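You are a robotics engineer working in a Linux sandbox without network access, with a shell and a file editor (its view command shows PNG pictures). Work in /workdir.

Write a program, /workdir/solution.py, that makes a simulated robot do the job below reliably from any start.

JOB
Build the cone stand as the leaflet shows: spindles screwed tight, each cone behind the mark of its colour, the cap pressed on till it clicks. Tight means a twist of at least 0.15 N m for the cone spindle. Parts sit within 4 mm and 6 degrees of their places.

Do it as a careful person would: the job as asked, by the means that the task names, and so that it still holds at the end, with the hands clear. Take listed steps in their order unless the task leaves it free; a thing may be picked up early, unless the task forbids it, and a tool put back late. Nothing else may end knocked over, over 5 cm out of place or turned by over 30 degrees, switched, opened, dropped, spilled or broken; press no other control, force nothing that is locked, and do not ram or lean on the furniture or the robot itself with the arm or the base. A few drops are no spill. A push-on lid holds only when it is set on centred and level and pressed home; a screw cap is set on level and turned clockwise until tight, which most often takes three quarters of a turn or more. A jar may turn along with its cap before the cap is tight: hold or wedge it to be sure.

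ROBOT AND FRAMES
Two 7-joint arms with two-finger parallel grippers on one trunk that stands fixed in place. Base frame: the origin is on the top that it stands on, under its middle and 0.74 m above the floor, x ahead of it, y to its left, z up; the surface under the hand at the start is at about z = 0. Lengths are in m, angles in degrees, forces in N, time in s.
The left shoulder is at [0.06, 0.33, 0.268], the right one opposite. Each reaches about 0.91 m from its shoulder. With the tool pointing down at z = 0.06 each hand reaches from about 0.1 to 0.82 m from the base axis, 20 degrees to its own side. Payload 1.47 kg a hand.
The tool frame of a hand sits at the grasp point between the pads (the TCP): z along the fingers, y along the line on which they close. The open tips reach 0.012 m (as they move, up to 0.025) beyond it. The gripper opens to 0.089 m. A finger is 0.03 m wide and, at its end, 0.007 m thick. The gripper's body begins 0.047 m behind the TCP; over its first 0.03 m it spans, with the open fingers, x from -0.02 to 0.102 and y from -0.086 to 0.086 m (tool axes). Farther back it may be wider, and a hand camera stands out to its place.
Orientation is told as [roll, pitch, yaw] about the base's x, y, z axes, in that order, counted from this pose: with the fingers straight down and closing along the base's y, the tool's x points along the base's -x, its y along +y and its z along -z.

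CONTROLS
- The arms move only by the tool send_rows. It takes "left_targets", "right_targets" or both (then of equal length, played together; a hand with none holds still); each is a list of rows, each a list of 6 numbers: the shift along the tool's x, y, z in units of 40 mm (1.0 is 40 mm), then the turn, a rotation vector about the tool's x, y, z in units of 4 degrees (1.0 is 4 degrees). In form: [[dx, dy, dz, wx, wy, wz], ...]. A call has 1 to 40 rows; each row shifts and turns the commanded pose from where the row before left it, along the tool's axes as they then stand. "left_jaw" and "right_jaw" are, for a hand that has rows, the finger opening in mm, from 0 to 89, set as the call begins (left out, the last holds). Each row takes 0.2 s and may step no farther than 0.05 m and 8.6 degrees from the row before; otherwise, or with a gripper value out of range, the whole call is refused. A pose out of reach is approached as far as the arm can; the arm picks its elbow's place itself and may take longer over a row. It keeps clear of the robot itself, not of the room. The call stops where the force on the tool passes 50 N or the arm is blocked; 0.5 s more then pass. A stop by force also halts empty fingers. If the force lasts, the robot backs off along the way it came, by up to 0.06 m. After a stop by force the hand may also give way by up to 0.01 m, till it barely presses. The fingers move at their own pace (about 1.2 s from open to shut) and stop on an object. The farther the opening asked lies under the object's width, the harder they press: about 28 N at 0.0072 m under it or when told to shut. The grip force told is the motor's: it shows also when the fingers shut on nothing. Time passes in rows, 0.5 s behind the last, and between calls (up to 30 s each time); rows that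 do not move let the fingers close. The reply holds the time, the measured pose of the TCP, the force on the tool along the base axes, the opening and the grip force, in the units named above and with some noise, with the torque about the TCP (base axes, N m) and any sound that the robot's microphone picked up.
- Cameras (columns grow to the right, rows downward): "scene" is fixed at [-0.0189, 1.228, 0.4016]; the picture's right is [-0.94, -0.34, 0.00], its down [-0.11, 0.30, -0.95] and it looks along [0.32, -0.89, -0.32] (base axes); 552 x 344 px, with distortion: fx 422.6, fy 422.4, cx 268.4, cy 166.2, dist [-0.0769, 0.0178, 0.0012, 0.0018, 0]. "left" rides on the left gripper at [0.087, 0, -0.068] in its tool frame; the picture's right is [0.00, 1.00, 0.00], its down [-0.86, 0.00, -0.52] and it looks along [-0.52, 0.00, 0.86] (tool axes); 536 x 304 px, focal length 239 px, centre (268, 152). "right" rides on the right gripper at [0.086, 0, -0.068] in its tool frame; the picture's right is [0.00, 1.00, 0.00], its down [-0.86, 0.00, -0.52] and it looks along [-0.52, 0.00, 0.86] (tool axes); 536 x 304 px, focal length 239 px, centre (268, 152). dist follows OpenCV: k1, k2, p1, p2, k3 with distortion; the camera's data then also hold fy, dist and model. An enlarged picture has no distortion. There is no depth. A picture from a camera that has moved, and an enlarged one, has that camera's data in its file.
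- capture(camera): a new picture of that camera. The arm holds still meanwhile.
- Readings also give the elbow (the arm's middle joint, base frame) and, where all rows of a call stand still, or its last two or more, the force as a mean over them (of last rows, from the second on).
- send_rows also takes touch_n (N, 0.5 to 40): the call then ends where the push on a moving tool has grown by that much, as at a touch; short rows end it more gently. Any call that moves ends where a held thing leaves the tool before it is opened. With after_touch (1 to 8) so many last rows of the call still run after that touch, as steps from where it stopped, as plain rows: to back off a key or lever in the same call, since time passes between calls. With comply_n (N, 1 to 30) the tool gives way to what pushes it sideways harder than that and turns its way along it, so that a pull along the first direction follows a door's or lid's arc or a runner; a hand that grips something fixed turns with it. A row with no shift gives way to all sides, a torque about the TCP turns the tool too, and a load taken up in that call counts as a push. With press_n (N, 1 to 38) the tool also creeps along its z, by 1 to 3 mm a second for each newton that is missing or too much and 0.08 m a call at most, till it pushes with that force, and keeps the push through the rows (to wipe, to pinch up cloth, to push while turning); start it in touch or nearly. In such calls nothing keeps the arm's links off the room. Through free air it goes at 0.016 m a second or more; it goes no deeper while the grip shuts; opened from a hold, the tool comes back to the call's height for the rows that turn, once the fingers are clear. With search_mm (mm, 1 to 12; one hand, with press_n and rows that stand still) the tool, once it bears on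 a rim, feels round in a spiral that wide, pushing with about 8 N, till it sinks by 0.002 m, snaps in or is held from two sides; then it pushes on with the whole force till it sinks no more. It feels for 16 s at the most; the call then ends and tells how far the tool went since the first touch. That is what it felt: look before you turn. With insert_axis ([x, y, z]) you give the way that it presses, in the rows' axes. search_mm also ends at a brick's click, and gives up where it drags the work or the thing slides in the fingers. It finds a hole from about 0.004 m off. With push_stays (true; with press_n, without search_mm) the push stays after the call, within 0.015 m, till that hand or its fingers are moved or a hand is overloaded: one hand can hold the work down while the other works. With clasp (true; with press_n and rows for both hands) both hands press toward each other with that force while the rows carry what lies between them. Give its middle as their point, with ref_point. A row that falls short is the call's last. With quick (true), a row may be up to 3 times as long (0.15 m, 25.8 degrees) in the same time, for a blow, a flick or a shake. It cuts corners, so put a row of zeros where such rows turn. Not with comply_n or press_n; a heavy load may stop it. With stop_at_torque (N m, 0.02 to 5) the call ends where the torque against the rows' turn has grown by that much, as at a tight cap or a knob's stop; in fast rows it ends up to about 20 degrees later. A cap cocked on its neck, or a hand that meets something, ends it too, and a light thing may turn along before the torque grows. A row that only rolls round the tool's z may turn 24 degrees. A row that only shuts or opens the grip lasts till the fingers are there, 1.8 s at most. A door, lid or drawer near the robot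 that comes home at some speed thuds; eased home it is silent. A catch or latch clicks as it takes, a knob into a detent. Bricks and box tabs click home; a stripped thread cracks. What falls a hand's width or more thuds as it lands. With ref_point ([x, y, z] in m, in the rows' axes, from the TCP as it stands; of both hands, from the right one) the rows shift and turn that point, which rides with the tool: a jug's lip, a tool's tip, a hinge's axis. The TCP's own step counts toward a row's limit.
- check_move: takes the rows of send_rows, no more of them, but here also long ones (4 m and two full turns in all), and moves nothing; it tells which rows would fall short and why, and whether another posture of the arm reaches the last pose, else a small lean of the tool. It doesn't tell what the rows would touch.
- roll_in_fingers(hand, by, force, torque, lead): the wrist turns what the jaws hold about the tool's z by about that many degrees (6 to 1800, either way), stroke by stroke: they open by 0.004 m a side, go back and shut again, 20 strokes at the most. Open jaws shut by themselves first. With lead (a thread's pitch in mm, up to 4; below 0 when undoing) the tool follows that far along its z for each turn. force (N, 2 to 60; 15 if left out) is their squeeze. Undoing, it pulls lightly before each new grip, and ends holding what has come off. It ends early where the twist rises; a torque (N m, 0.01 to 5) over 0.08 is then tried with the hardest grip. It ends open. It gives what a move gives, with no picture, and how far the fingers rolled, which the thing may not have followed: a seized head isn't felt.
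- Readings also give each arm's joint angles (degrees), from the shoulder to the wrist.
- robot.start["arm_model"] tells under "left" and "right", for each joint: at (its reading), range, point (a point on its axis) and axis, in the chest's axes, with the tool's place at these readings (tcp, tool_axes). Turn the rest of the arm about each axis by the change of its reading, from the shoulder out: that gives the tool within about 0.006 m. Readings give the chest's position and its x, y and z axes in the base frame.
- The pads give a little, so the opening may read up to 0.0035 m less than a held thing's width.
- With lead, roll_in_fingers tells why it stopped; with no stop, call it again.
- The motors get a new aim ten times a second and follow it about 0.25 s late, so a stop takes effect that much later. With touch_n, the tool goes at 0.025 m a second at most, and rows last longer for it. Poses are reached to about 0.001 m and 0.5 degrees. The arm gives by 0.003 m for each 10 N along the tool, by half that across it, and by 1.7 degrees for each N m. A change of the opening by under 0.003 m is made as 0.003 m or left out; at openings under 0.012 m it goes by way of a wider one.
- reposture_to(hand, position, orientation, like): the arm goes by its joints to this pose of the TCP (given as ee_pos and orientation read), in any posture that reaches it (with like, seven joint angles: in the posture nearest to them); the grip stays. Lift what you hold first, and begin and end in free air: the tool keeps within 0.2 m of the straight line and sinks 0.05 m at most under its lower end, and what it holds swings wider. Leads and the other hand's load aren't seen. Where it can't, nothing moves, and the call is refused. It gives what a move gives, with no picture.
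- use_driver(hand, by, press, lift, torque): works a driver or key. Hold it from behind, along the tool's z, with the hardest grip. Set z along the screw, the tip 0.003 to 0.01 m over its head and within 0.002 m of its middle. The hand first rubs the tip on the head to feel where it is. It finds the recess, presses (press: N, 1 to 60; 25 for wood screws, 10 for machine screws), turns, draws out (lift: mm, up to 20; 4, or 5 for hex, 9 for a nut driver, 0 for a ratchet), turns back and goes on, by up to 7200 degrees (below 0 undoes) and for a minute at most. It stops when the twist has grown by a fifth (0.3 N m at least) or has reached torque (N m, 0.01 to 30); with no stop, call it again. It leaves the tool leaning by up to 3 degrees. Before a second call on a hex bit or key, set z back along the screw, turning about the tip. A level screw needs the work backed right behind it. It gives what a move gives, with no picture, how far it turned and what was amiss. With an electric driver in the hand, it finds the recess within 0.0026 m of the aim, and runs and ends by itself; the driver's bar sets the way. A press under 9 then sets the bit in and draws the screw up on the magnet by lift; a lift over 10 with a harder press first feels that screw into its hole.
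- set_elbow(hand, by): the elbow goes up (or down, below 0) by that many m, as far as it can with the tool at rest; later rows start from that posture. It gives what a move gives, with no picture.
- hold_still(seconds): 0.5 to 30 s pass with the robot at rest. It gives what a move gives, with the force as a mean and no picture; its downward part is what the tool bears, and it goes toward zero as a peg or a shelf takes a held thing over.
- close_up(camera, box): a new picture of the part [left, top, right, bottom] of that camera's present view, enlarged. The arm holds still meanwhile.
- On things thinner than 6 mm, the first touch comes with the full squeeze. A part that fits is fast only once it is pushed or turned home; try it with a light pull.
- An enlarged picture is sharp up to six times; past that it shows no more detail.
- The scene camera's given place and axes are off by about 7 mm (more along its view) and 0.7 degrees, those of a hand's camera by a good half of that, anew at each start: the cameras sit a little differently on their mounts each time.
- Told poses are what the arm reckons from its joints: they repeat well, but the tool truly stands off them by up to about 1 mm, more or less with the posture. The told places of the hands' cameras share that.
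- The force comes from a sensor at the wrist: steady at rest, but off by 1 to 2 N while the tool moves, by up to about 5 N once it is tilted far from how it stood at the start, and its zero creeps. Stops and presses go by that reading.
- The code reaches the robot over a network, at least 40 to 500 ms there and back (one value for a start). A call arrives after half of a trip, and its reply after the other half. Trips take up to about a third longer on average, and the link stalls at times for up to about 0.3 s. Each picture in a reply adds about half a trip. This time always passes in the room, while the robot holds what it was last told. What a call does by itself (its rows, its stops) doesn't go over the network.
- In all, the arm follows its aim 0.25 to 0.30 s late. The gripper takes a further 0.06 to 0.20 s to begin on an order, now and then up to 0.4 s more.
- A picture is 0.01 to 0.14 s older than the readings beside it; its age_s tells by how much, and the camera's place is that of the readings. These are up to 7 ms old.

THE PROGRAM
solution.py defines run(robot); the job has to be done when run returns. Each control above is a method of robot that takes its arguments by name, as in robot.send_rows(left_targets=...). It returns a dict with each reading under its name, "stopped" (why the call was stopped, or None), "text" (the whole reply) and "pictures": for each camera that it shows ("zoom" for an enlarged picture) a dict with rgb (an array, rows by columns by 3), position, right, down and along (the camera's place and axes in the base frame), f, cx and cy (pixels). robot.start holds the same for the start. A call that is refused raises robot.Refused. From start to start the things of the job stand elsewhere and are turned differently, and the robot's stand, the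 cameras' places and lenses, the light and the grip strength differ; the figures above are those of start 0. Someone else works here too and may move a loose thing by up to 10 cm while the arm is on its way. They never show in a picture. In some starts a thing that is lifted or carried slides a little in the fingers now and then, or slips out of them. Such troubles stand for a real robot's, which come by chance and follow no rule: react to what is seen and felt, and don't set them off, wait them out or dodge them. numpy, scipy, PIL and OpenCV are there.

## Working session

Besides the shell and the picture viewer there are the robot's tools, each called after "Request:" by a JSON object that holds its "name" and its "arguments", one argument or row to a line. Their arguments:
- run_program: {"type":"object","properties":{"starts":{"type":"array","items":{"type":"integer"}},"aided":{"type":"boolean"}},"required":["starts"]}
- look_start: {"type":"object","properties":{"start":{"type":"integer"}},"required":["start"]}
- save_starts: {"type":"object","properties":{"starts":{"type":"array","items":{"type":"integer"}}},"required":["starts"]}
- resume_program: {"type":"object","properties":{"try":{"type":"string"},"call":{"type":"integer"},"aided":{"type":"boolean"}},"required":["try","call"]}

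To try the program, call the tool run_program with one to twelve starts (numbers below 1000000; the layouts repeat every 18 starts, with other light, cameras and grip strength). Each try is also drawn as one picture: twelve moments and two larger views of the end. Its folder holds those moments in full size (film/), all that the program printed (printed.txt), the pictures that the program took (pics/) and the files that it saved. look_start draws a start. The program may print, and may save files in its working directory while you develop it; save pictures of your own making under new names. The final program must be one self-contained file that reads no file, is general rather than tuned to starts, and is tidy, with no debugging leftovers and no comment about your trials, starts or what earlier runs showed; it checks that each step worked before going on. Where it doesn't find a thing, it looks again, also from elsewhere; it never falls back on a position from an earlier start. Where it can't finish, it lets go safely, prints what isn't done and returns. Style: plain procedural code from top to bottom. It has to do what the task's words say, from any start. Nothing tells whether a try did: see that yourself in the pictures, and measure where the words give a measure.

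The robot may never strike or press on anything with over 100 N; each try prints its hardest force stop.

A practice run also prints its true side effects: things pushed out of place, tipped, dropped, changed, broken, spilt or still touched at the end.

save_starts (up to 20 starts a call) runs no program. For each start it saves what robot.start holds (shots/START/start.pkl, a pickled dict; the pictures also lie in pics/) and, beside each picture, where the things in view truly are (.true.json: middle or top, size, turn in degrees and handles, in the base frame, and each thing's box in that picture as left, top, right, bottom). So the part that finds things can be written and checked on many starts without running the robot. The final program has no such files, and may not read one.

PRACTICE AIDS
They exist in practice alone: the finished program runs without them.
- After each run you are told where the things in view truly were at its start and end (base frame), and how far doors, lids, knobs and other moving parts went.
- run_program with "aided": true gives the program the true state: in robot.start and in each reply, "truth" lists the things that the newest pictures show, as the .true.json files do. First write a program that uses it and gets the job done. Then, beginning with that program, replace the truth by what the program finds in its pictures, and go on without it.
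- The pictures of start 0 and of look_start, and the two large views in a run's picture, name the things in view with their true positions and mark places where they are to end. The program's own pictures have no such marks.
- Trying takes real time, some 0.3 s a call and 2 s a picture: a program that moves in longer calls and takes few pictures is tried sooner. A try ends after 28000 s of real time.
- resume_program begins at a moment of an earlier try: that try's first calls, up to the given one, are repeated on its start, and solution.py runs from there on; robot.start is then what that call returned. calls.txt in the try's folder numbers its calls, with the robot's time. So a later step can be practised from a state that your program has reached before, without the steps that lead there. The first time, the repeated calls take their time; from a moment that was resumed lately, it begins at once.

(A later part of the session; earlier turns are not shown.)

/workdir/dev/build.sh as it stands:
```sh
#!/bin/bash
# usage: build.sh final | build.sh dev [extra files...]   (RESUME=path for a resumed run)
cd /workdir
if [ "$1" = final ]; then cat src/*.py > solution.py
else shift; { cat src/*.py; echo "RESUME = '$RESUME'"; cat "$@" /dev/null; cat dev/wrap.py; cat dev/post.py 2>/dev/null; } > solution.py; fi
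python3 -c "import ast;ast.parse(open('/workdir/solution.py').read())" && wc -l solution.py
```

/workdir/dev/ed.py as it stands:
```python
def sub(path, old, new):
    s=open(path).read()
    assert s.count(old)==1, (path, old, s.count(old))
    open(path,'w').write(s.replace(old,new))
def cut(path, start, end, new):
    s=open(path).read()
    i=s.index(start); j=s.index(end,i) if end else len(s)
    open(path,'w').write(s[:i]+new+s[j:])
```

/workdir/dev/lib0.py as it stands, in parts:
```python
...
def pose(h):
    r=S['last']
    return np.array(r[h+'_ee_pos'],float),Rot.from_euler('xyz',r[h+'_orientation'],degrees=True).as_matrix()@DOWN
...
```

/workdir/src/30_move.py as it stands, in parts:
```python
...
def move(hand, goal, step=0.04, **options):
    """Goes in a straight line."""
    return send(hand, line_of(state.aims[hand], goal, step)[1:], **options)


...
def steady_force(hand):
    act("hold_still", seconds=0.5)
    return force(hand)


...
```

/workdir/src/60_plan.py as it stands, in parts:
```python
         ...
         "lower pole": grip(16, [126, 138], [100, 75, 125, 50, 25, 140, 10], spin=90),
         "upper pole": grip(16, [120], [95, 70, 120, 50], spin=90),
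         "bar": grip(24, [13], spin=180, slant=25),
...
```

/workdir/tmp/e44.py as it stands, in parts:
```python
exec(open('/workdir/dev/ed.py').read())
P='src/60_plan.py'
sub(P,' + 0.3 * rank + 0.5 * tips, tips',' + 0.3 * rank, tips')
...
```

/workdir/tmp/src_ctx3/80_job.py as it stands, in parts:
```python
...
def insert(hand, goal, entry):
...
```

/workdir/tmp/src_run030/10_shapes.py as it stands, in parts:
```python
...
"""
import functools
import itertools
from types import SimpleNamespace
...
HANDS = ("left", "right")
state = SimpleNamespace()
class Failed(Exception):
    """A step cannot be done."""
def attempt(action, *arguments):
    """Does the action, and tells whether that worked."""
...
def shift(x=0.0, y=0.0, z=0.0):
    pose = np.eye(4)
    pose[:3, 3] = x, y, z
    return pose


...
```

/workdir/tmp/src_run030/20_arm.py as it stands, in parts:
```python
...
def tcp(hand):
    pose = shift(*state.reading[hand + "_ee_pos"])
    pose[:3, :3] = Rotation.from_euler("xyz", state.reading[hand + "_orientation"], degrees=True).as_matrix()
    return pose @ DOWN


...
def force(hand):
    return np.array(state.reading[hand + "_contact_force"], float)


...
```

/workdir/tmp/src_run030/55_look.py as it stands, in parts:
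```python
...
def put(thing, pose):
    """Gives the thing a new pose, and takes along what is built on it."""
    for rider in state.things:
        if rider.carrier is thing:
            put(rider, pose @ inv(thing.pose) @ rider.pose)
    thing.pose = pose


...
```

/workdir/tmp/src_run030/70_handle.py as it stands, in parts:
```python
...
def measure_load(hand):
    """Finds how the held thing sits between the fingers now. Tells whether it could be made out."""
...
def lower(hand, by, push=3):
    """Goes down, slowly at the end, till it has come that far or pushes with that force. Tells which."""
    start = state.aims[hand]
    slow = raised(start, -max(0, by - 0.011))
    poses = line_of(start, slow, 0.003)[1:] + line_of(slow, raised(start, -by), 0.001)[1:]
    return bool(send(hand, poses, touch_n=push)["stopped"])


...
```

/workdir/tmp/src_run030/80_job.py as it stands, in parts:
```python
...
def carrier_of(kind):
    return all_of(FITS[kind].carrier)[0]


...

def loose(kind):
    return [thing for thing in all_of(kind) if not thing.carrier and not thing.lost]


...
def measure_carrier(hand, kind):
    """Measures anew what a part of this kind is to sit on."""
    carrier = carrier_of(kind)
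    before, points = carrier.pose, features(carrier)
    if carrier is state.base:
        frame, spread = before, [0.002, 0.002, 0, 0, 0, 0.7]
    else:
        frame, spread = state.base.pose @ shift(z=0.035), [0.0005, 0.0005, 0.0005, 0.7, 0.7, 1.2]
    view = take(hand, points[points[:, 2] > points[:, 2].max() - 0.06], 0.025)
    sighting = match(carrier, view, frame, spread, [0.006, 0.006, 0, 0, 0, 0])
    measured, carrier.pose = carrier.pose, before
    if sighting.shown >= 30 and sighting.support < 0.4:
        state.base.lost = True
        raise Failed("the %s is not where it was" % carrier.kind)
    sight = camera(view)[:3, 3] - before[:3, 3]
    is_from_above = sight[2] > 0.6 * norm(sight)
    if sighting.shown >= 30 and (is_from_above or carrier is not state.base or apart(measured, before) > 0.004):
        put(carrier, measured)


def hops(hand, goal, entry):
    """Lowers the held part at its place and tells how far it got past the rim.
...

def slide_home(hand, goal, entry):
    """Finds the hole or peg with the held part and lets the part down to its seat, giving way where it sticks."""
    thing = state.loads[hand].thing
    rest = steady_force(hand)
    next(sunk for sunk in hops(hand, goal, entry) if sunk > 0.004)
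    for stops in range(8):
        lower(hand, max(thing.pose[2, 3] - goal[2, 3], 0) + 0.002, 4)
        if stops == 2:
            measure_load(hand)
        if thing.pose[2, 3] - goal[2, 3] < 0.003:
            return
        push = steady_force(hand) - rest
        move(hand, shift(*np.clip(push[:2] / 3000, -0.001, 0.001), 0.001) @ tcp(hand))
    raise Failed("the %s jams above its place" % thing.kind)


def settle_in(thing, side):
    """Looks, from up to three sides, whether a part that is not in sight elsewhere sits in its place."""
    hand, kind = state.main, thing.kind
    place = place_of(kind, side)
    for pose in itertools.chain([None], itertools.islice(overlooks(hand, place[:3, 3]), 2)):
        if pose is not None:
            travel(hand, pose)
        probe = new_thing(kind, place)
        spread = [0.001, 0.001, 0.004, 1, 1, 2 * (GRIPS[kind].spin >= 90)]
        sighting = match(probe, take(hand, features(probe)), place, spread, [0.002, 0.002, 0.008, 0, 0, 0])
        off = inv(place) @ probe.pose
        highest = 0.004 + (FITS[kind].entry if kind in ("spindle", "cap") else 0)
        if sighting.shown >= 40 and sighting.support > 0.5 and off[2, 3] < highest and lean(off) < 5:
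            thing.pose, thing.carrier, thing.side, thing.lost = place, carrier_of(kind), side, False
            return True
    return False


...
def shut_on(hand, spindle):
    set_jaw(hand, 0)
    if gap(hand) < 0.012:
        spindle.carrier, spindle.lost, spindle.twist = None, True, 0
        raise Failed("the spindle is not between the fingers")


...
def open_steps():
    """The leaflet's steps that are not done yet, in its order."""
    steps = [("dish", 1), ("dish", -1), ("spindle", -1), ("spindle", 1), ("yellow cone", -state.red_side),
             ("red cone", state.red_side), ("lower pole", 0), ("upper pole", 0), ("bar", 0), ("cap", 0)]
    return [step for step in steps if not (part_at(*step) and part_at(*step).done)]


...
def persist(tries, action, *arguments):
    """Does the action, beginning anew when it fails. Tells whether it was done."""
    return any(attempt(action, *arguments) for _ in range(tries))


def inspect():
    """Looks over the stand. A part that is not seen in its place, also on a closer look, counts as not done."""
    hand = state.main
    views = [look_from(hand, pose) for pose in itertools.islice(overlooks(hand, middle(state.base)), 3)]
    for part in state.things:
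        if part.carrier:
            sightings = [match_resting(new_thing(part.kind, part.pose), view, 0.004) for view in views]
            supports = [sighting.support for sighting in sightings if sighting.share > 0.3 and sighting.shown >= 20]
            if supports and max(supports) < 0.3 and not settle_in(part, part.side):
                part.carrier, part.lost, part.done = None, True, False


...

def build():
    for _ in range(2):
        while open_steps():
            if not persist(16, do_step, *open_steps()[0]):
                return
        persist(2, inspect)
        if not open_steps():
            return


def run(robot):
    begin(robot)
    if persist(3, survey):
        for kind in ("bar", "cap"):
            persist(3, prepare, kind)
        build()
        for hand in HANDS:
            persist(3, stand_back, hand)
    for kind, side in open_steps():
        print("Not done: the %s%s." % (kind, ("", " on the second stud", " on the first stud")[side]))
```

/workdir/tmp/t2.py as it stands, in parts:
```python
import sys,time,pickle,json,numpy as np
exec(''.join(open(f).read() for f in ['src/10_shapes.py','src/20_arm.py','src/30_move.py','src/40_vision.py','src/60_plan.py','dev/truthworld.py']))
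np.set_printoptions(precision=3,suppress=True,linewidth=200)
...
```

```bash
cd /workdir && cat src/57_fallen.py; cat dev/r3.py; cat dev/ed.py
```

```text
# ---------------------------------------------------------------- finding a part that may have fallen

CELL = 0.005
# For parts with ends much alike: points among which the underside has a dark hollow, and points on its plain face.
UNDERSIDES = {"cap": (lathe((3, 0), (5.8, 0)), lathe((8.8, 0))),
              "bar": (np.vstack([block(width, 19, 0, 0) for width in np.linspace(9.5, 14, 16)]),
                      np.vstack([block(width, 19, 0, 0) for width in (2, 5, 17, 19)]))}


def votes_of(view, kind):
    """For each pixel: 1 if it may show the part, below 0 if it has another colour with nothing in the way."""
    colour = PATCHES[kind].colour
    pixels = np.mgrid[1:view.size[0]:4, 1:view.size[1]:4].T
    covered = hidden(view, on_level(view, pixels.reshape(-1, 2), 0.02), new_thing(kind, shift(z=-1)))
    covered = cv2.resize(covered.reshape(pixels.shape[:2]).astype(np.float32), view.size.tolist())
    strange = ndimage.binary_fill_holes(strange_pixels(view, colour)).astype(np.uint8)
    too_wide = np.ones([int(1.6 * view.f * np.ptp(corners(new_thing(kind, None))[:, 1]) / camera(view)[2, 3])] * 2)
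    strange[cv2.dilate(cv2.erode(strange, too_wide), too_wide, iterations=2) > 0] = 0
    return cv2.GaussianBlur(np.where(colour_mask(view, colour) | strange, strange, 0.7 * (covered - 1)), (0, 0), 1.5)


def vote_grid(kind, views, corner, counts):
    """The views' votes for the cells of a grid, leaving out those in known things."""
    cells = corner + CELL * np.indices(counts).reshape(3, -1).T
    votes = np.zeros(len(cells))
    for view in views:
        pixels = project(view, cells)
        shown = inside(view, pixels, 1)
        x, y = pixels[shown].round().astype(int).T
        votes[shown] += votes_of(view, kind)[y, x]
    for planes, bottom, ceiling in solids(standing_things() + fixtures()):
        near = np.flatnonzero(((cells > bottom) & (cells < ceiling)).all(1))
        votes[near[(cells[near] @ planes[:, :3].T + planes[:, 3]).max(1) < 0]] = -1
    return votes.reshape(counts)


def coloured_poses(kind, views, point):
    """The poses round the point, in any attitude, at which the part would best fill its colour."""
    corner = np.r_[point[:2] - 0.35, CELL / 2]
    votes = np.pad(vote_grid(kind, views, corner, (141, 141, 46)), 20, constant_values=-len(views))
    core, found = PATCHES[kind].core, []
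    turns = Rotation.random(3000, random_state=0).as_matrix()
    steps = ((core - core.mean(0)) @ turns.transpose(0, 2, 1) / CELL).round().astype(int)
    seeds = np.argwhere(ndimage.maximum_filter(votes, 3) > 1.1)
    seeds = seeds[(votes[tuple(seeds.T)] > -0.3) & (seeds.sum(1) % 2 == 0)]
    seeds = seeds[::len(seeds) // 2500 + 1]
    scores = np.array([votes[tuple((seed + steps).T)].mean(0) for seed in seeds]).reshape(-1, len(turns))
    for k in np.argsort(-scores.max(1)):
        pose = shift(*corner + CELL * (seeds[k] - 20))
        pose[:3, :3] = turns[scores[k].argmax()]
        if scores[k].max() > 0.4 and all(apart(pose, earlier) > 0.025 for earlier in found):
            found.append(pose)
    return [pose @ shift(*-core.mean(0)) for pose in found[:5]]


def look_alikes(kind, pose):
    """The poses at which the part would fill about the same room."""
    centre = shift(*PATCHES[kind].core.mean(0))
    if kind == "cap":
        turns = [turn(), turn(y=180)] + [turn(z=yaw) @ turn(y=tilt) for tilt in (50, 98, 140)
                                         for yaw in range(0, 360, 45)]
        return [level(pose @ centre) @ attitude @ inv(centre) for attitude in turns]
    if kind == "bar":
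        turns = [turn(x=angle) for angle in range(0, 360, 45)]
    else:
        turns = [turn(x=flip) @ turn(z=spin) for flip in (0, 180)
                 for spin in ((0, 30, 60) if kind.endswith("pole") else [0])]
    return [pose @ centre @ attitude @ inv(centre) for attitude in turns]


def squared(kind, pose):
    """The same pose of a round or square part, with its x axis pointing down as far as it can."""
    step = 180 if kind == "bar" else 90 if kind.endswith("pole") else 1
    return min((pose @ turn(z=spin) for spin in range(0, 360, step)), key=lambda spun: spun[2, 0])


def underside_score(thing, views):
    """Above zero if the views show the part's hollow on the end at which its pose has it, below if on the other."""
    score, centre = 0, shift(*PATCHES[thing.kind].core.mean(0))
    ends = (1, thing.pose), (-1, thing.pose @ centre @ turn(x=180) @ inv(centre))
    for view, (sign, pose) in itertools.product(views, ends):
        hollow, plain = (apply(pose, points / 1000) for points in UNDERSIDES[thing.kind])
        sight = pose[:3, 3] - camera(view)[:3, 3]
        facing = sight @ pose[:3, 2] / norm(sight)
        is_sharp = norm(sight) / view.f < 0.0004
        if facing > 0.25 and is_sharp and inside(view, project(view, plain)).all():
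            dark, light = (ndimage.map_coordinates(view.smooth.sum(2), project(view, points).T[::-1], order=1)
                           for points in (hollow, plain))
            shown = 1 - hidden(view, plain, thing).mean()
            score += sign * facing * shown * np.clip(0.8 - np.percentile(dark, 15) / np.median(light), -0.15, 0.15)
    return np.clip(score, -0.1, 0.1)


def match_views(kind, pose, views, spread):
    """The part fitted to several views at once. Its `evidence` tells how well they agree."""
    thing = new_thing(kind, pose)
    for reach in (0.008, 0.005, 0.003, 0.002, 0.001):
        solve(thing, thing.pose, [edges(thing, view, reach) for view in views], shift(*middle(thing)),
              spread, reach / 4, play=0.0003)
    sightings = [edges(thing, view, 0.002) for view in views]
    hits = sum(np.exp(-0.5 * (s.misses / max(1, 0.0005 / s.pixel)) ** 2).sum() for s in sightings)
    thing.evidence = hits / (sum(s.shown for s in sightings) + 60)
    if kind in UNDERSIDES:
        thing.evidence += underside_score(thing, views)
    if kind == "dish" and lean(thing.pose) > 90:
        thing.evidence -= 0.05  # Its two sides look much alike, and a flat thing seldom turns over.
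    return thing


def match_fallen(kind, pose, views):
    """The part fitted in any attitude; or as it would rest on the table, if that agrees about as well."""
    thing = match_views(kind, pose, views, [0.01, 0.01, 0.01, 10, 10, 10])
    thing.pose = squared(kind, thing.pose)
    for attitude in RESTS[kind]:
        yaw = heading((thing.pose @ inv(attitude))[:, 0])
        rest = shift(*middle(thing)[:2]) @ turn(z=yaw) @ on_table(kind, attitude)
        if is_like(rest, thing.pose, 0.015, 25):
            resting = match_views(kind, rest, views, [0.01, 0.01, 0, 0, 0, 10])
            resting.evidence += 0.05
            return max(thing, resting, key=lambda option: option.evidence)
    return thing


def best_match(kind, poses, views):
    return max((match_fallen(kind, pose, views) for pose in poses), key=lambda thing: thing.evidence)


def go_round(point, distances, count):
    """Takes the camera to free places from which it sees the point, each from another side. Yields at each."""
    for swing in (0, 70, -70, -135, 135, 35, -35):
        poses = (viewpoint(state.main, point, distance, swing, 28) for distance in distances)
        pose = next((pose for pose in poses if is_free(state.main, pose)), None)
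        if count and pose is not None and attempt(travel, state.main, pose):
            count -= 1
            yield


def candidates(kind, point):
    """What looks like such a part in whole pictures from round the point, the likeliest first."""
    views = [take(state.main) for _ in go_round(point, (0.48, 0.56), 4)]
    if not views:
        return []
    poses = coloured_poses(kind, views, point) + [thing.pose for thing in detect(kind, views)[:3]]
    found = [best_match(kind, look_alikes(kind, pose)[:8], views) for pose in poses]
    return sorted((thing for thing in found if thing.evidence > 0.27 and beyond_kit(middle(thing)) < 0.25),
                  key=lambda thing: -thing.evidence)


def examine(candidate):
    """The candidate's pose as enlarged pictures show it; None if they show no such part."""
    kind, views = candidate.kind, []
    state.things.append(candidate)
    try:
        for _ in go_round(middle(candidate), (0.38, 0.48, 0.56), 3):
            views.append(take(state.main, features(candidate), 0.02))
            if kind == "bar":
                views.append(take(state.main, [middle(candidate)], 0.03))
    finally:
        state.things.pop()
    if len(views) > 1:
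        best = best_match(kind, look_alikes(kind, candidate.pose), views)
        along = np.linalg.svd(PATCHES[kind].core - PATCHES[kind].core.mean(0))[2][0]
        best = best_match(kind, [best.pose @ shift(*by * along) for by in np.linspace(-0.03, 0.03, 7)], views)
        best = best_match(kind, [best.pose] + look_alikes(kind, best.pose), views)
        if best.evidence > 0.45:
            return best.pose
    return None


def find_part(thing):
    """Looks for a part where it was last known, and then farther off. It may lie in any way, on anything."""
    last, seen = np.r_[middle(thing)[:2], 0.02], []
    set_jaw(state.main, 0.089)
    ring = sorted((apply(shift(*last) @ turn(z=angle), [0.25, 0, 0]) for angle in range(0, 360, 60)), key=beyond_kit)
    for point in [last] + [point for point in ring if beyond_kit(point) < 0.15]:
        fresh = (found for found in candidates(thing.kind, point) if all(norm(middle(found) - s) > 0.02 for s in seen))
        for candidate in itertools.islice(fresh, 2):
            seen.append(middle(candidate))
            pose = examine(candidate)
            if pose is not None:
                return same_way_round(thing, pose)
    raise Failed("no %s is to be seen" % thing.kind)


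def same_way_round(thing, pose):
    """The lower pole's ends look alike. A pole topples about its foot, so that is the end that has moved less."""
    if thing.kind != "lower pole":
        return pose
    return min(pose, squared(thing.kind, pose @ shift(z=0.15) @ turn(x=180)),
               key=lambda option: norm((option - thing.pose)[:2, 3]) - 0.05 * option[2, 2])


def find_again(thing):
    for hand in HANDS:
        rise(hand)
    put(thing, find("base", middle(thing), []).pose if thing is state.base else find_part(thing))
    thing.lost = False
def resumed():
    d = pickle.load(open('/workdir/runs/030_start2033/v074.pkl', 'rb'))
    for t, (k, p, lost, placed) in zip(state.things, d['things']): t.pose, t.lost = p, lost
    state.aims = {h: tcp(h) for h in HANDS}
    persist(4, do_step, 'dish', 1)
def sub(path, old, new):
    s=open(path).read()
    assert s.count(old)==1, (path, old, s.count(old))
    open(path,'w').write(s.replace(old,new))
def cut(path, start, end, new):
    s=open(path).read()
    i=s.index(start); j=s.index(end,i) if end else len(s)
    open(path,'w').write(s[:i]+new+s[j:])
```

```bash
cd /workdir && for p in "no click" "out of reach" "no clear way" "cap has slid"; do echo "$p:"; grep -c "$p" runs/0{28,29,30,32}_start*/printed.txt | grep -v ":0" | sed 's/runs.//; s/.printed.txt//' | tr '\n' ' '; echo; done
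```

```text
no click:
029_start1022:12 029_start1023:12 
out of reach:
028_start1016:5 029_start1016:3 029_start1034:5 029_start1052:3 029_start1070:3 029_start1088:5 030_start2024:1 030_start2042:2 032_start3014:1 
no clear way:
028_start1016:2 029_start1016:1 029_start1022:1 029_start1025:6 029_start1034:1 029_start1052:2 029_start1070:1 029_start1088:1 032_start3019:1 
cap has slid:
028_start1009:2 028_start1010:2 028_start1013:2 030_start2051:2 032_start3023:2 
```

```bash
cd /workdir && ls runs/029_start1022 | head; tail -5 runs/029_start1022/printed.txt; grep -n -i "heard\|snap\|click" runs/029_start1022/calls.txt | head; diff <(sed -n '/^def has_clicked/,/^# ----.*the job/p' runs/029_start1022/solution.py) <(sed -n '/^def has_clicked/,/^# ----.*the job/p' src/80_job.py); grep -h "heard" runs/03*/log.txt | sed -E 's/.*heard/heard/' | sort | uniq -c; grep -n "def act" -A22 src/20_arm.py
```

```text
c056.pkl
c091.pkl
c121.pkl
c149.pkl
c204.pkl
c230.pkl
c295.pkl
c325.pkl
c351.pkl
c377.pkl
Trouble: no click was heard.
Trouble: no click was heard.
Trouble: no click was heard.
Trouble: no click was heard.
Not done: the cap.
     22 heard: snap
     27 heard: thud
      1 heard: thud | stopped in row 3 (left hand): the held thing left the tool; the commanded pose is now the measured one
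3:def act(control, **arguments):
4-    try:
5-        reply = getattr(state.robot, control)(**arguments)
6-    except state.robot.Refused as refusal:
7-        raise Failed("the robot refused: %s" % refusal) from refusal
8-    if "left_ee_pos" in reply:
9-        state.reading = reply
10-    return reply
11-
12-
13-def tcp(hand):
14-    pose = shift(*state.reading[hand + "_ee_pos"])
15-    pose[:3, :3] = Rotation.from_euler("xyz", state.reading[hand + "_orientation"], degrees=True).as_matrix()
16-    return pose @ DOWN
17-
18-
19-def joints(hand):
20-    return np.array(state.reading[hand + "_joint angles"], float)
21-
22-
23-def gap(hand):
24-    return state.reading[hand + "_finger_gap"]
25-
```

```bash
cd /workdir && grep -n "PLAN pick cap" -A200 runs/029_start1022/log.txt | sed -E 's/ +/ /g; s/\[ /[/g; s/ \]/]/g; s/ M\[.* g([0-9])/ g\1/; s/ q\[[^]]*\]//' | grep -v "match o" | sed -n 12,75p | cut -c1-140; grep -c "heard: snap" runs/029_start*/log.txt | tr '\n' ' '
```

```text
510-#494 t891 repost l {like: [-15, -25, 1, 132, 20, 103, 34]} p[295.7 302.5 294.8] F[-0.7, 0.5, -1.3] g24.3 
511-#495 t892 repost l {like: [-55, -35, -1, 125, 21, 120, 39]} p[225.1 412.6 381.] F[-1.0, 0.9, -1.6] g24.3 
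512-#496 t893 send_r l {targets: 1} p[225.4 412.6 380.7] F[-1.0, 0.8, -1.7] g24.3 
516-#498 t895 send_r l {targets: 2} p[305.7 411. 380.1] F[-1.1, 0.8, -1.5] g24.3 
518-#500 t896 send_r l {targets: 2} p[225.9 412.2 380.] F[-0.9, 0.8, -1.3] g24.3 
519-#501 t899 send_r l {targets: 8, touch_n: 5} p[226. 412.3 340.1] F[-0.8, 1.0, -1.4] g24.3 
520-#502 t900 send_r l {targets: 3} p[225.9 412.4 341.9] F[-0.9, 1.0, -1.5] g24.3 
521-#503 t903 send_r l {targets: 13, touch_n: 3} p[225.7 413.3 333.6] F[-1.1, 0.7, -1.4] g24.3 STOP stopped in row 11 (left hand): the force
522- rim [-0.1 0.7] sunk 1.3 [-1.1 0.7 -1.4]
523-#504 t904 send_r l {targets: 3} p[226.5 412.1 336.] F[-1.1, 0.9, -1.6] g24.3 
524-#505 t906 send_r l {targets: 9, touch_n: 3} p[225.9 411.8 333.5] F[-0.7, 0.8, -1.4] g24.3 STOP stopped in row 7 (left hand): the force o
525- rim [-0.2 -0.6] sunk 1.5 [-0.7 0.8 -1.4]
526-#506 t907 send_r l {targets: 1} p[226.3 411.1 332.6] F[-0.8, 1.0, -1.4] g24.3 
527-#507 t908 send_r l {targets: 1} p[226.3 411. 331.5] F[-0.9, 1.0, -1.3] g24.3 
528-#508 t909 send_r l {targets: 1} p[226.2 411. 330.4] F[-1.0, 0.8, -1.4] g24.3 
529-#509 t910 send_r l {targets: 1} p[226.2 411.1 329.4] F[-1.0, 0.9, -1.4] g24.3 
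530-#510 t911 send_r l {targets: 1} p[226.3 411.1 328.7] F[-1.0, 0.8, -0.7] g24.3 
531-#511 t912 send_r l {targets: 1} p[226.4 411.3 328.6] F[-1.0, 0.7, 1.4] g24.3 
532-#512 t913 send_r l {targets: 1} p[226.4 411.5 328.5] F[-1.0, 0.6, 3.9] g24.3 
533-#513 t914 send_r l {targets: 1} p[225.9 411.8 328.4] F[-0.9, 0.6, 6.4] g24.3 
534-#514 t914 send_r l {targets: 1} p[227. 411.9 327.4] F[-0.8, 0.7, 6.5] g24.3 heard: snap
535-#515 t915 send_r l {targets: 1} p[226.5 412.2 327.4] F[-0.8, 0.7, 6.8] g24.3 
536-#516 t916 send_r l {targets: 1} p[226.6 412.4 327.4] F[-1.1, 0.6, 12.4] g24.3 
537-#517 t917 send_r l {targets: 1} p[226.4 411.9 327.7] F[-0.7, 0.7, -3.5] g24.3 
538- seated cap [225.9 398.7 296.4] lean 0.4
539-#518 t918 send_r l {targets: 1, jaw: 41.0} p[226.7 412.1 327.8] F[-0.8, 0.8, -1.4] g41.2 
540-#519 t920 send_r l {targets: 6} p[228.2 463.2 395.7] F[-1.1, 0.7, -1.5] g41.2 
542-CHECKPOINT 520 done cap real 1696
543-#521 t922 repost l {like: [-23, -61, 0, 136, 0, 90, 0]} p[262.1 415.4 400.3] F[-0.4, -0.1, -0.6] g41.2 
544-#522 t923 send_r l {targets: 1} p[262.1 415.5 400.5] F[-0.5, -0.2, -0.7] g41.2 
545-#524 t925 repost l {like: [7, -53, 0, 134, 0, 85, 0]} p[317.3 298. 400.5] F[-0.5, 0.1, -0.8] g41.2 
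546-#525 t926 send_r l {targets: 1} p[317.2 298.2 400.5] F[-0.5, 0.0, -0.7] g41.2 
547-#527 t928 repost l {like: [-23, -53, 0, 134, 0, 85, 0]} p[298.4 431.4 400.] F[-0.5, -0.6, -0.6] g41.2 
548-#528 t929 repost l {like: [-53, -53, 0, 134, 0, 85, 0]} p[215.8 536.8 399.8] F[-0.3, -0.7, -0.4] g41.2 
549-#529 t930 send_r l {targets: 1} p[215.8 536.9 400.3] F[-0.3, -0.6, -0.3] g41.2 
550-NOTE inspect 106 red cone sup 0.9 share 0.26 [225.1 315.7 20.]
551-NOTE inspect 107 red cone sup 0.97 share 0.42 [226.2 314.9 20.]
552-NOTE inspect 108 red cone sup 0.0 share 0.09 [224.7 314.9 20.]
553-NOTE inspect 106 yellow cone sup 0.73 share 0.43 [223.8 487.2 20.]
554-NOTE inspect 107 yellow cone sup 0.85 share 0.23 [224.3 487.6 20.]
555-NOTE inspect 108 yellow cone sup 0.81 share 0.47 [225.4 487.6 20.]
556-NOTE inspect 106 dish sup 0.68 share 0.38 [226.2 314.5 18.]
557-NOTE inspect 107 dish sup 0.74 share 0.44 [226.6 314.1 18.]
558-NOTE inspect 108 dish sup 0.65 share 0.19 [226.7 315.1 18.]
559-NOTE inspect 106 dish sup 0.62 share 0.45 [226.4 485.4 18.]
560-NOTE inspect 107 dish sup 0.83 share 0.34 [227.6 484.7 18.]
561-NOTE inspect 108 dish sup 0.54 share 0.44 [225.7 487.2 18.]
562-NOTE inspect 106 bar sup 0.81 share 0.2 [224.3 399. 279.8]
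563-NOTE inspect 107 bar sup 0.67 share 0.33 [224.8 398.9 279.8]
564-NOTE inspect 108 bar sup 0.0 share 0.04 [225.4 399.3 279.8]
565-NOTE inspect 106 lower pole sup 0.0 share 0.0 [224.8 400. 18.]
566-NOTE inspect 107 lower pole sup 0.0 share 0.06 [224.8 400. 18.]
567-NOTE inspect 108 lower pole sup 0.0 share 0.05 [224.8 400. 18.]
568-NOTE inspect 106 upper pole sup 0.0 share 0.05 [224.8 399.8 139.8]
569-NOTE inspect 107 upper pole sup 0.5 share 0.12 [224.7 399. 139.8]
570-NOTE inspect 108 upper pole sup 0.0 share 0.01 [224.8 399.8 139.8]
571-NOTE inspect 106 spindle sup 0.0 share 0.0 [224.7 314.9 32.]
572-NOTE inspect 107 spindle sup 0.0 share 0.0 [224.7 314.9 32.]
573-NOTE inspect 108 spindle sup 0.0 share 0.0 [224.7 314.9 32.]
574-NOTE inspect 106 spindle sup 0.0 share 0.0 [225. 484.9 32.]
575-NOTE inspect 107 spindle sup 0.0 share 0.0 [225. 484.9 32.]
576-NOTE inspect 108 spindle sup 0.0 share 0.0 [225. 484.9 32.]
577-NOTE inspect 106 cap sup 0.0 share 0.35 [224.5 399.5 295.8]
578-NOTE inspect 107 cap sup 0.0 share 0.0 [225.5 399.3 295.8]
runs/029_start1016/log.txt:1 runs/029_start1020/log.txt:1 runs/029_start1021/log.txt:1 runs/029_start1022/log.txt:1 runs/029_start1023/log.txt:1 runs/029_start1024/log.txt:1 runs/029_start1025/log.txt:1 runs/029_start1034/log.txt:1 runs/029_start1036/log.txt:1 runs/029_start1052/log.txt:1 runs/029_start1070/log.txt:1 runs/029_start1088/log.txt:1 
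```

```bash
cd /workdir && cp -r src tmp/src_run032 && python3 - <<'E'
import sys; sys.path.insert(0,'dev')
from ed import *
p='src/80_job.py'
sub(p,'''def loose(kind):''','''def doubt(thing):
    """From now on the thing counts as lost and not built in, till it is seen again."""
    thing.carrier, thing.lost, thing.done = None, True, False


def loose(kind):''')
sub(p,'''        state.base.lost = True
        raise Failed("the %s is not where it was" % carrier.kind)''','''        doubt(carrier)
        doubt(state.base)
        raise Failed("the %s is not where it was" % carrier.kind)''')
cut(p,'def slide_home','def settle_in','''def slide_home(hand, goal, entry):
    """Finds the hole or peg with the held part and lets the part down to its seat, giving way where it sticks.

    A part that keeps sticking when it is well in is left to right itself as the fingers open.
    """
    thing = state.loads[hand].thing
    rest = steady_force(hand)
    next(sunk for sunk in hops(hand, goal, entry) if sunk > 0.004)
    for stops in range(8):
        is_borne = lower(hand, max(thing.pose[2, 3] - goal[2, 3], 0) + 0.002, 4) or force(hand)[2] - rest[2] > 2
        if not is_borne and not lower(hand, 0.011):
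            doubt(carrier_of(thing.kind))
            raise Failed("the %s finds no seat" % thing.kind)
        if stops == 2:
            measure_load(hand)
        if thing.pose[2, 3] - goal[2, 3] < (0.003 if stops < 4 else min(entry - 0.011, 0.02)):
            return
        push = steady_force(hand) - rest
        move(hand, shift(*np.clip(push[:2] / 3000, -0.001, 0.001), 0.001) @ tcp(hand))
    raise Failed("the %s jams above its place" % thing.kind)


''')
sub(p,'''            thing.pose, thing.carrier, thing.side, thing.lost = place, carrier_of(kind), side, False
''','''            put(thing, place)
            thing.carrier, thing.side, thing.lost = carrier_of(kind), side, False
''')
sub(p,'''        spindle.carrier, spindle.lost, spindle.twist = None, True, 0
''','''        doubt(spindle)
        spindle.twist = 0
''')
sub(p,'''                part.carrier, part.lost, part.done = None, True, False
''','''                doubt(part)
''')
cut(p,'def build():','def run(robot)','''def build():
    """Takes the first open step again and again till none is left, or till one has gone wrong too often."""
    tries = collections.Counter()
    for _ in range(2):
        while open_steps():
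            step = open_steps()[0]
            tries[step] += 1
            if tries[step] > 18:
                return
            attempt(do_step, *step)
        persist(2, inspect)
        if not open_steps():
            return


''')
sub('src/10_shapes.py','import functools\n','import collections\nimport functools\n')
sub('src/60_plan.py','[95, 70, 120, 50], spin=90','[95, 70, 120, 58], spin=90')
E
cat dev/wrap.py | head -120; cat dev/post.py 2>/dev/null; sed -n '/^#470 /,/^#474 /p' runs/032_start3011/log.txt | cut -c1-100; sed -n 465,480p runs/032_start3011/calls.txt | cut -c1-150
```

```text
# ======================= development wrapper (not part of the final program) =======================
import os, pickle, time, traceback, json, glob, copy, sys
np.set_printoptions(precision=4, suppress=True, linewidth=220)
DEV = SimpleNamespace(calls=0, views=[], truth=None, log=None, t0=time.time(), shots=0)
def say(*a):
    DEV.log.write(' '.join(str(x) for x in a) + '\n'); DEV.log.flush()
def mm(v): return np.round(np.asarray(v, float) * 1000, 1)
def prt(*a):
    say('PRINT', *a); sys.stdout.write(' '.join(str(x) for x in a) + '\n')
print = prt
_act = act
def act(control, **k):
    DEV.calls += 1
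    hand = k.get('hand') or k.get('camera') or ('left' if 'left_targets' in k else 'right' if 'right_targets' in k else getattr(state, 'main', 'left'))
    short = {a: (len(b) if a.endswith('targets') else np.round(b, 3).tolist() if a != 'like' else np.round(b).astype(int).tolist()) for a, b in k.items() if a not in ('hand', 'camera', 'box', 'position', 'orientation')}
    try: r = _act(control, **k)
    except Failed as e:
        say(f'#{DEV.calls} {control} {short} REFUSED {e}'); raise
    if r.get('truth') is not None: DEV.truth = r['truth']
    extra = ' | '.join(l for l in r['text'].split('\n') if l.strip() and not l.startswith(('time_s', 'left_', 'right_', 'chest', 'left joints', 'right joints', 'truth')))
    if 'left_ee_pos' in r:
        say(f"#{DEV.calls} t{r['time_s']:.0f} {control[:6]} {hand[0]} {str(short).replace(hand + '_', '').replace(chr(39), '')} p{mm(r[hand + '_ee_pos'])} F{r[hand + '_contact_force']} M{r[hand + '_moment']} g{r[hand + '_finger_gap'] * 1e3:.1f}", ('q' + str(joints(hand).round().astype(int)).replace('  ', ' ')), 'STOP ' + r['stopped'] if r['stopped'] else '', extra[:400])
    elif control == 'check_move' and 'every row' not in extra: say(f'#{DEV.calls} check', extra[:400])
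    return r
_new_view = new_view
def new_view(hand, picture):
    v = _new_view(hand, picture); v.n = len(DEV.views)
    DEV.views.append(v.n)
    pickle.dump(dict(hand=hand, tool=v.tool, f=v.f, rgb=np.asarray(picture['rgb']), centre=v.centre, robot=v.robot, mount=state.mounts[hand], call=DEV.calls,
                     truth=DEV.truth, things=[(t.kind, t.pose, t.lost, bool(t.carrier)) for t in state.things], gap=gap(hand), load=state.loads[hand] and (state.loads[hand].thing.kind, state.loads[hand].grasp)), open(f'v{v.n:03d}.pkl', 'wb'))
    return v
def overlay(thing, view, sighting, text):
    im = np.ascontiguousarray(view.rgb.astype(np.uint8)[:, :, ::-1])
    o = outline(thing, view)
    for p in project(view, apply(thing.pose, o.points)): cv2.circle(im, (int(p[0] * 8), int(p[1] * 8)), 8, (255, 0, 255), -1, cv2.LINE_AA, 3)
    close = np.abs(sighting.misses) < max(1, 0.0007 / sighting.pixel)
    for p in project(view, apply(thing.pose, sighting.points[close])): cv2.circle(im, (int(p[0] * 8), int(p[1] * 8)), 8, (0, 255, 0), -1, cv2.LINE_AA, 3)
    cv2.putText(im, text, (3, 14), 0, .45, (0, 0, 0), 3); cv2.putText(im, text, (3, 14), 0, .45, (255, 255, 255), 1)
    cv2.imwrite(f'o{DEV.shots:03d}.jpg', im); DEV.shots += 1
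_match = match
def match(thing, view, frame, spread, span=None):
    before = thing.pose
    s = _match(thing, view, frame, spread, span)
    if view.f > 250 or state.loads[view.hand]:
        d = inv(frame) @ thing.pose @ inv(before) @ frame
        say(f'   match o{DEV.shots} v{view.n} {thing.kind} sup {s.support:.2f} n {s.shown} share {s.share:.2f} d {mm(d[:3, 3])} {rotation_vector(d).round(1)} at {mm(thing.pose[:3, 3])}')
        overlay(thing, view, s, f'o{DEV.shots} v{view.n} {thing.kind} {s.support:.2f}')
    return s
def checkpoint(tag):
    keep = {k: v for k, v in vars(state).items() if k not in ('robot', 'reading')}
    pickle.dump((keep, DEV.calls), open(f'c{DEV.calls:03d}.pkl', 'wb'))
    say(f'CHECKPOINT {DEV.calls} {tag} real {time.time() - DEV.t0:.0f}')
def wrap(name, before=None, after=None):
    inner = globals()[name]
    def outer(*a, **k):
        if before: before(*a, **k)
        r = inner(*a, **k)
        if after: after(r, *a, **k)
        return r
    globals()[name] = outer
wrap('pick', lambda t, p: say('PLAN pick', t.kind, state.main, 'tilt', p.tilt, 'cost', round(p.cost, 1), 'at', mm(t.pose[:3, 3]), 'lean', round(lean(t.pose)), p.angles.round()))
wrap('set_down', lambda h, p: say('DETOUR to', mm(p.goal[:3, 3]), 'lean', round(lean(p.goal)), 'cost', round(p.cost, 1), p.angles.round()))
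wrap('shove', lambda t, p: say('PLAN shove', t.kind, 'cost', round(p.cost, 1), mm(p.start[:3, 3]), mm(p.end[:3, 3]), 'lean', round(lean(p.start @ DOWN)), p.angles.round()))
wrap('do_step', None, lambda r, k, s: checkpoint('done ' + k))
wrap('survey', None, lambda r: checkpoint('surveyed'))
wrap('tighten', lambda s: checkpoint('before tighten'))
wrap('press_home', lambda s: checkpoint('before press'))
wrap('let_go', lambda h: say('   seated', state.loads[h].thing.kind, mm(state.loads[h].thing.pose[:3, 3]), 'lean', round(lean(state.loads[h].thing.pose), 1)))
wrap('find_again', None, lambda r, t: say('NOTE found', t.kind, mm(t.pose[:3, 3]), 'lean', round(lean(t.pose))))
wrap('pull_tight', None, lambda r, h, s: say('NOTE twist', round(s.twist, 3)))
wrap('reach_for', lambda t, p: say('PLAN reach tilt', p.tilt, 'cost', round(p.cost, 1), p.angles.round()))
wrap('sweep', None, lambda r, *a: say('   stroke', r))
_match_resting = match_resting
def match_resting(thing, view, span=0.012):
    s = _match_resting(thing, view, span)
    if span == 0.004 and view.f < 250: say('NOTE inspect', view.n, thing.kind, 'sup', round(s.support, 2), 'share', round(s.share, 2), mm(thing.pose[:3, 3]))
    return s
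_hops = hops
def hops(hand, goal, entry):
    for sunk in _hops(hand, goal, entry):
        say('   rim' , mm((state.loads[hand].thing.pose - goal)[:2, 3]), 'sunk', mm(sunk), force(hand))
        yield sunk
def layout_of(start):
    return int(np.argmin([norm(np.r_[d['left_ee_pos'], d['right_ee_pos']] - np.r_[start['left_ee_pos'], start['right_ee_pos']]) for d in (pickle.load(open(f'/workdir/shots/{s}/start.pkl', 'rb')) for s in range(18))]))
def restore(robot):
    keep, DEV.calls = pickle.load(open(RESUME, 'rb'))
    vars(state).update(keep); state.robot = robot; state.reading = robot.start
    for t in state.things:
        t.pieces = SHAPES[t.kind]
    state.tried = getattr(state, 'tried', []); state.bulges = getattr(state, 'bulges', [])
    for arm in state.arms.values(): arm.column.pieces = COLUMN
    if 'left_ee_pos' not in robot.start: act('hold_still', seconds=0.5)
_run = run
def run(robot):
    DEV.log = open('log.txt', 'w')
    try:
        if RESUME:
            restore(robot); resumed()
        else: _run(robot)
    except Exception:
        say(traceback.format_exc()); sys.stdout.write(traceback.format_exc())
    finally:
        say('END real', round(time.time() - DEV.t0), 'calls', DEV.calls, 'views', len(DEV.views))
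465 795.0 s reposture_to
466 796.5 s reposture_to
467 797.3 s send_rows
468 797.4 s close_up
469 798.2 s close_up
470 799.2 s send_rows
471 800.3 s hold_still
472 802.6 s send_rows
473 803.9 s send_rows
474 806.9 s send_rows
475 808.7 s send_rows
476 809.8 s hold_still
477 810.6 s send_rows
478 812.0 s send_rows
479 813.1 s hold_still
480 814.0 s send_rows
```

```bash
cd /workdir && grep -n "CHECKPOINT" runs/032_start3011/log.txt | sed -n 10,13p; cat > dev/r4.py <<'E'
def resumed():
    state.aims = {h: tcp(h) for h in HANDS}
    for _ in range(6):
        step = open_steps()[0]
        if step[0] == 'bar': break
        attempt(do_step, *step)
E
RESUME=/workdir/runs/032_start3011/c392.pkl dev/build.sh dev dev/r4.py
```

```text
311:CHECKPOINT 313 done yellow cone real 1065
340:CHECKPOINT 341 done red cone real 1131
369:CHECKPOINT 367 done lower pole real 1177
396:CHECKPOINT 392 before find upper pole real 1211
2524 solution.py
```

Request:
{"name": "resume_program", "arguments": {
  "try": "032_start3011",
  "call": 392,
  "aided": true
}}

```text
start 3011: the program ran to its end; ended at 904 s after 83 calls; force stops 0; side effects: none; picture: runs/033_start3011/film.png
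truly, at the start (base frame, m): cone dish middle [0.22, 0.649, 0.007], turned 81.0 degrees; thread cone middle [0.359, 0.376, 0.084], turned 3.0 degrees; cone dish middle [0.384, 0.732, 0.007], turned -24.0 degrees; thread cone middle [0.377, 0.525, 0.084], turned 21.0 degrees; lower pole middle [0.385, 0.275, 0.087], turned -90.0 degrees; upper pole middle [0.385, 0.185, 0.094], turned -90.0 degrees; thread guide bar middle [0.239, 0.03, 0.008], turned -126.0 degrees; cone spindle middle [0.267, 0.187, 0.048], turned 29.0 degrees; cone spindle middle [0.337, 0.203, 0.01], turned -80.0 degrees; base foam middle [0.29, -0.145, 0.012], turned 0.0 degrees; latex layer middle [0.29, -0.233, 0.012], turned 0.0 degrees; pocket spring middle [0.355, -0.324, 0.05], turned 70.0 degrees
truly, at the end (base frame, m): cone dish middle [0.224, 0.315, 0.025], turned -17.0 degrees; thread cone middle [0.226, 0.486, 0.105], turned -88.0 degrees; cone dish middle [0.225, 0.485, 0.025], turned -34.0 degrees; thread cone middle [0.223, 0.317, 0.105], turned -38.0 degrees; lower pole middle [0.225, 0.4, 0.093], turned -90.0 degrees; upper pole middle [0.279, 0.216, 0.015], turned 0.0 degrees; thread guide bar middle [0.239, 0.03, 0.008], turned -126.0 degrees; pole cap middle [0.069, 0.237, 0.009], turned 9.0 degrees; cone stand base middle [0.225, 0.4, 0.026], turned -90.0 degrees; base foam middle [0.29, -0.145, 0.012], turned 0.0 degrees
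Trouble: the fingers did not close on the upper pole.
Trouble: the left hand did not get where it should (out of reach).
Trouble: the left hand did not get where it should (out of reach).
Trouble: the left hand did not get where it should (out of reach).
Trouble: the left hand did not get where it should (out of reach).
Trouble: no clear way for the left hand.
```

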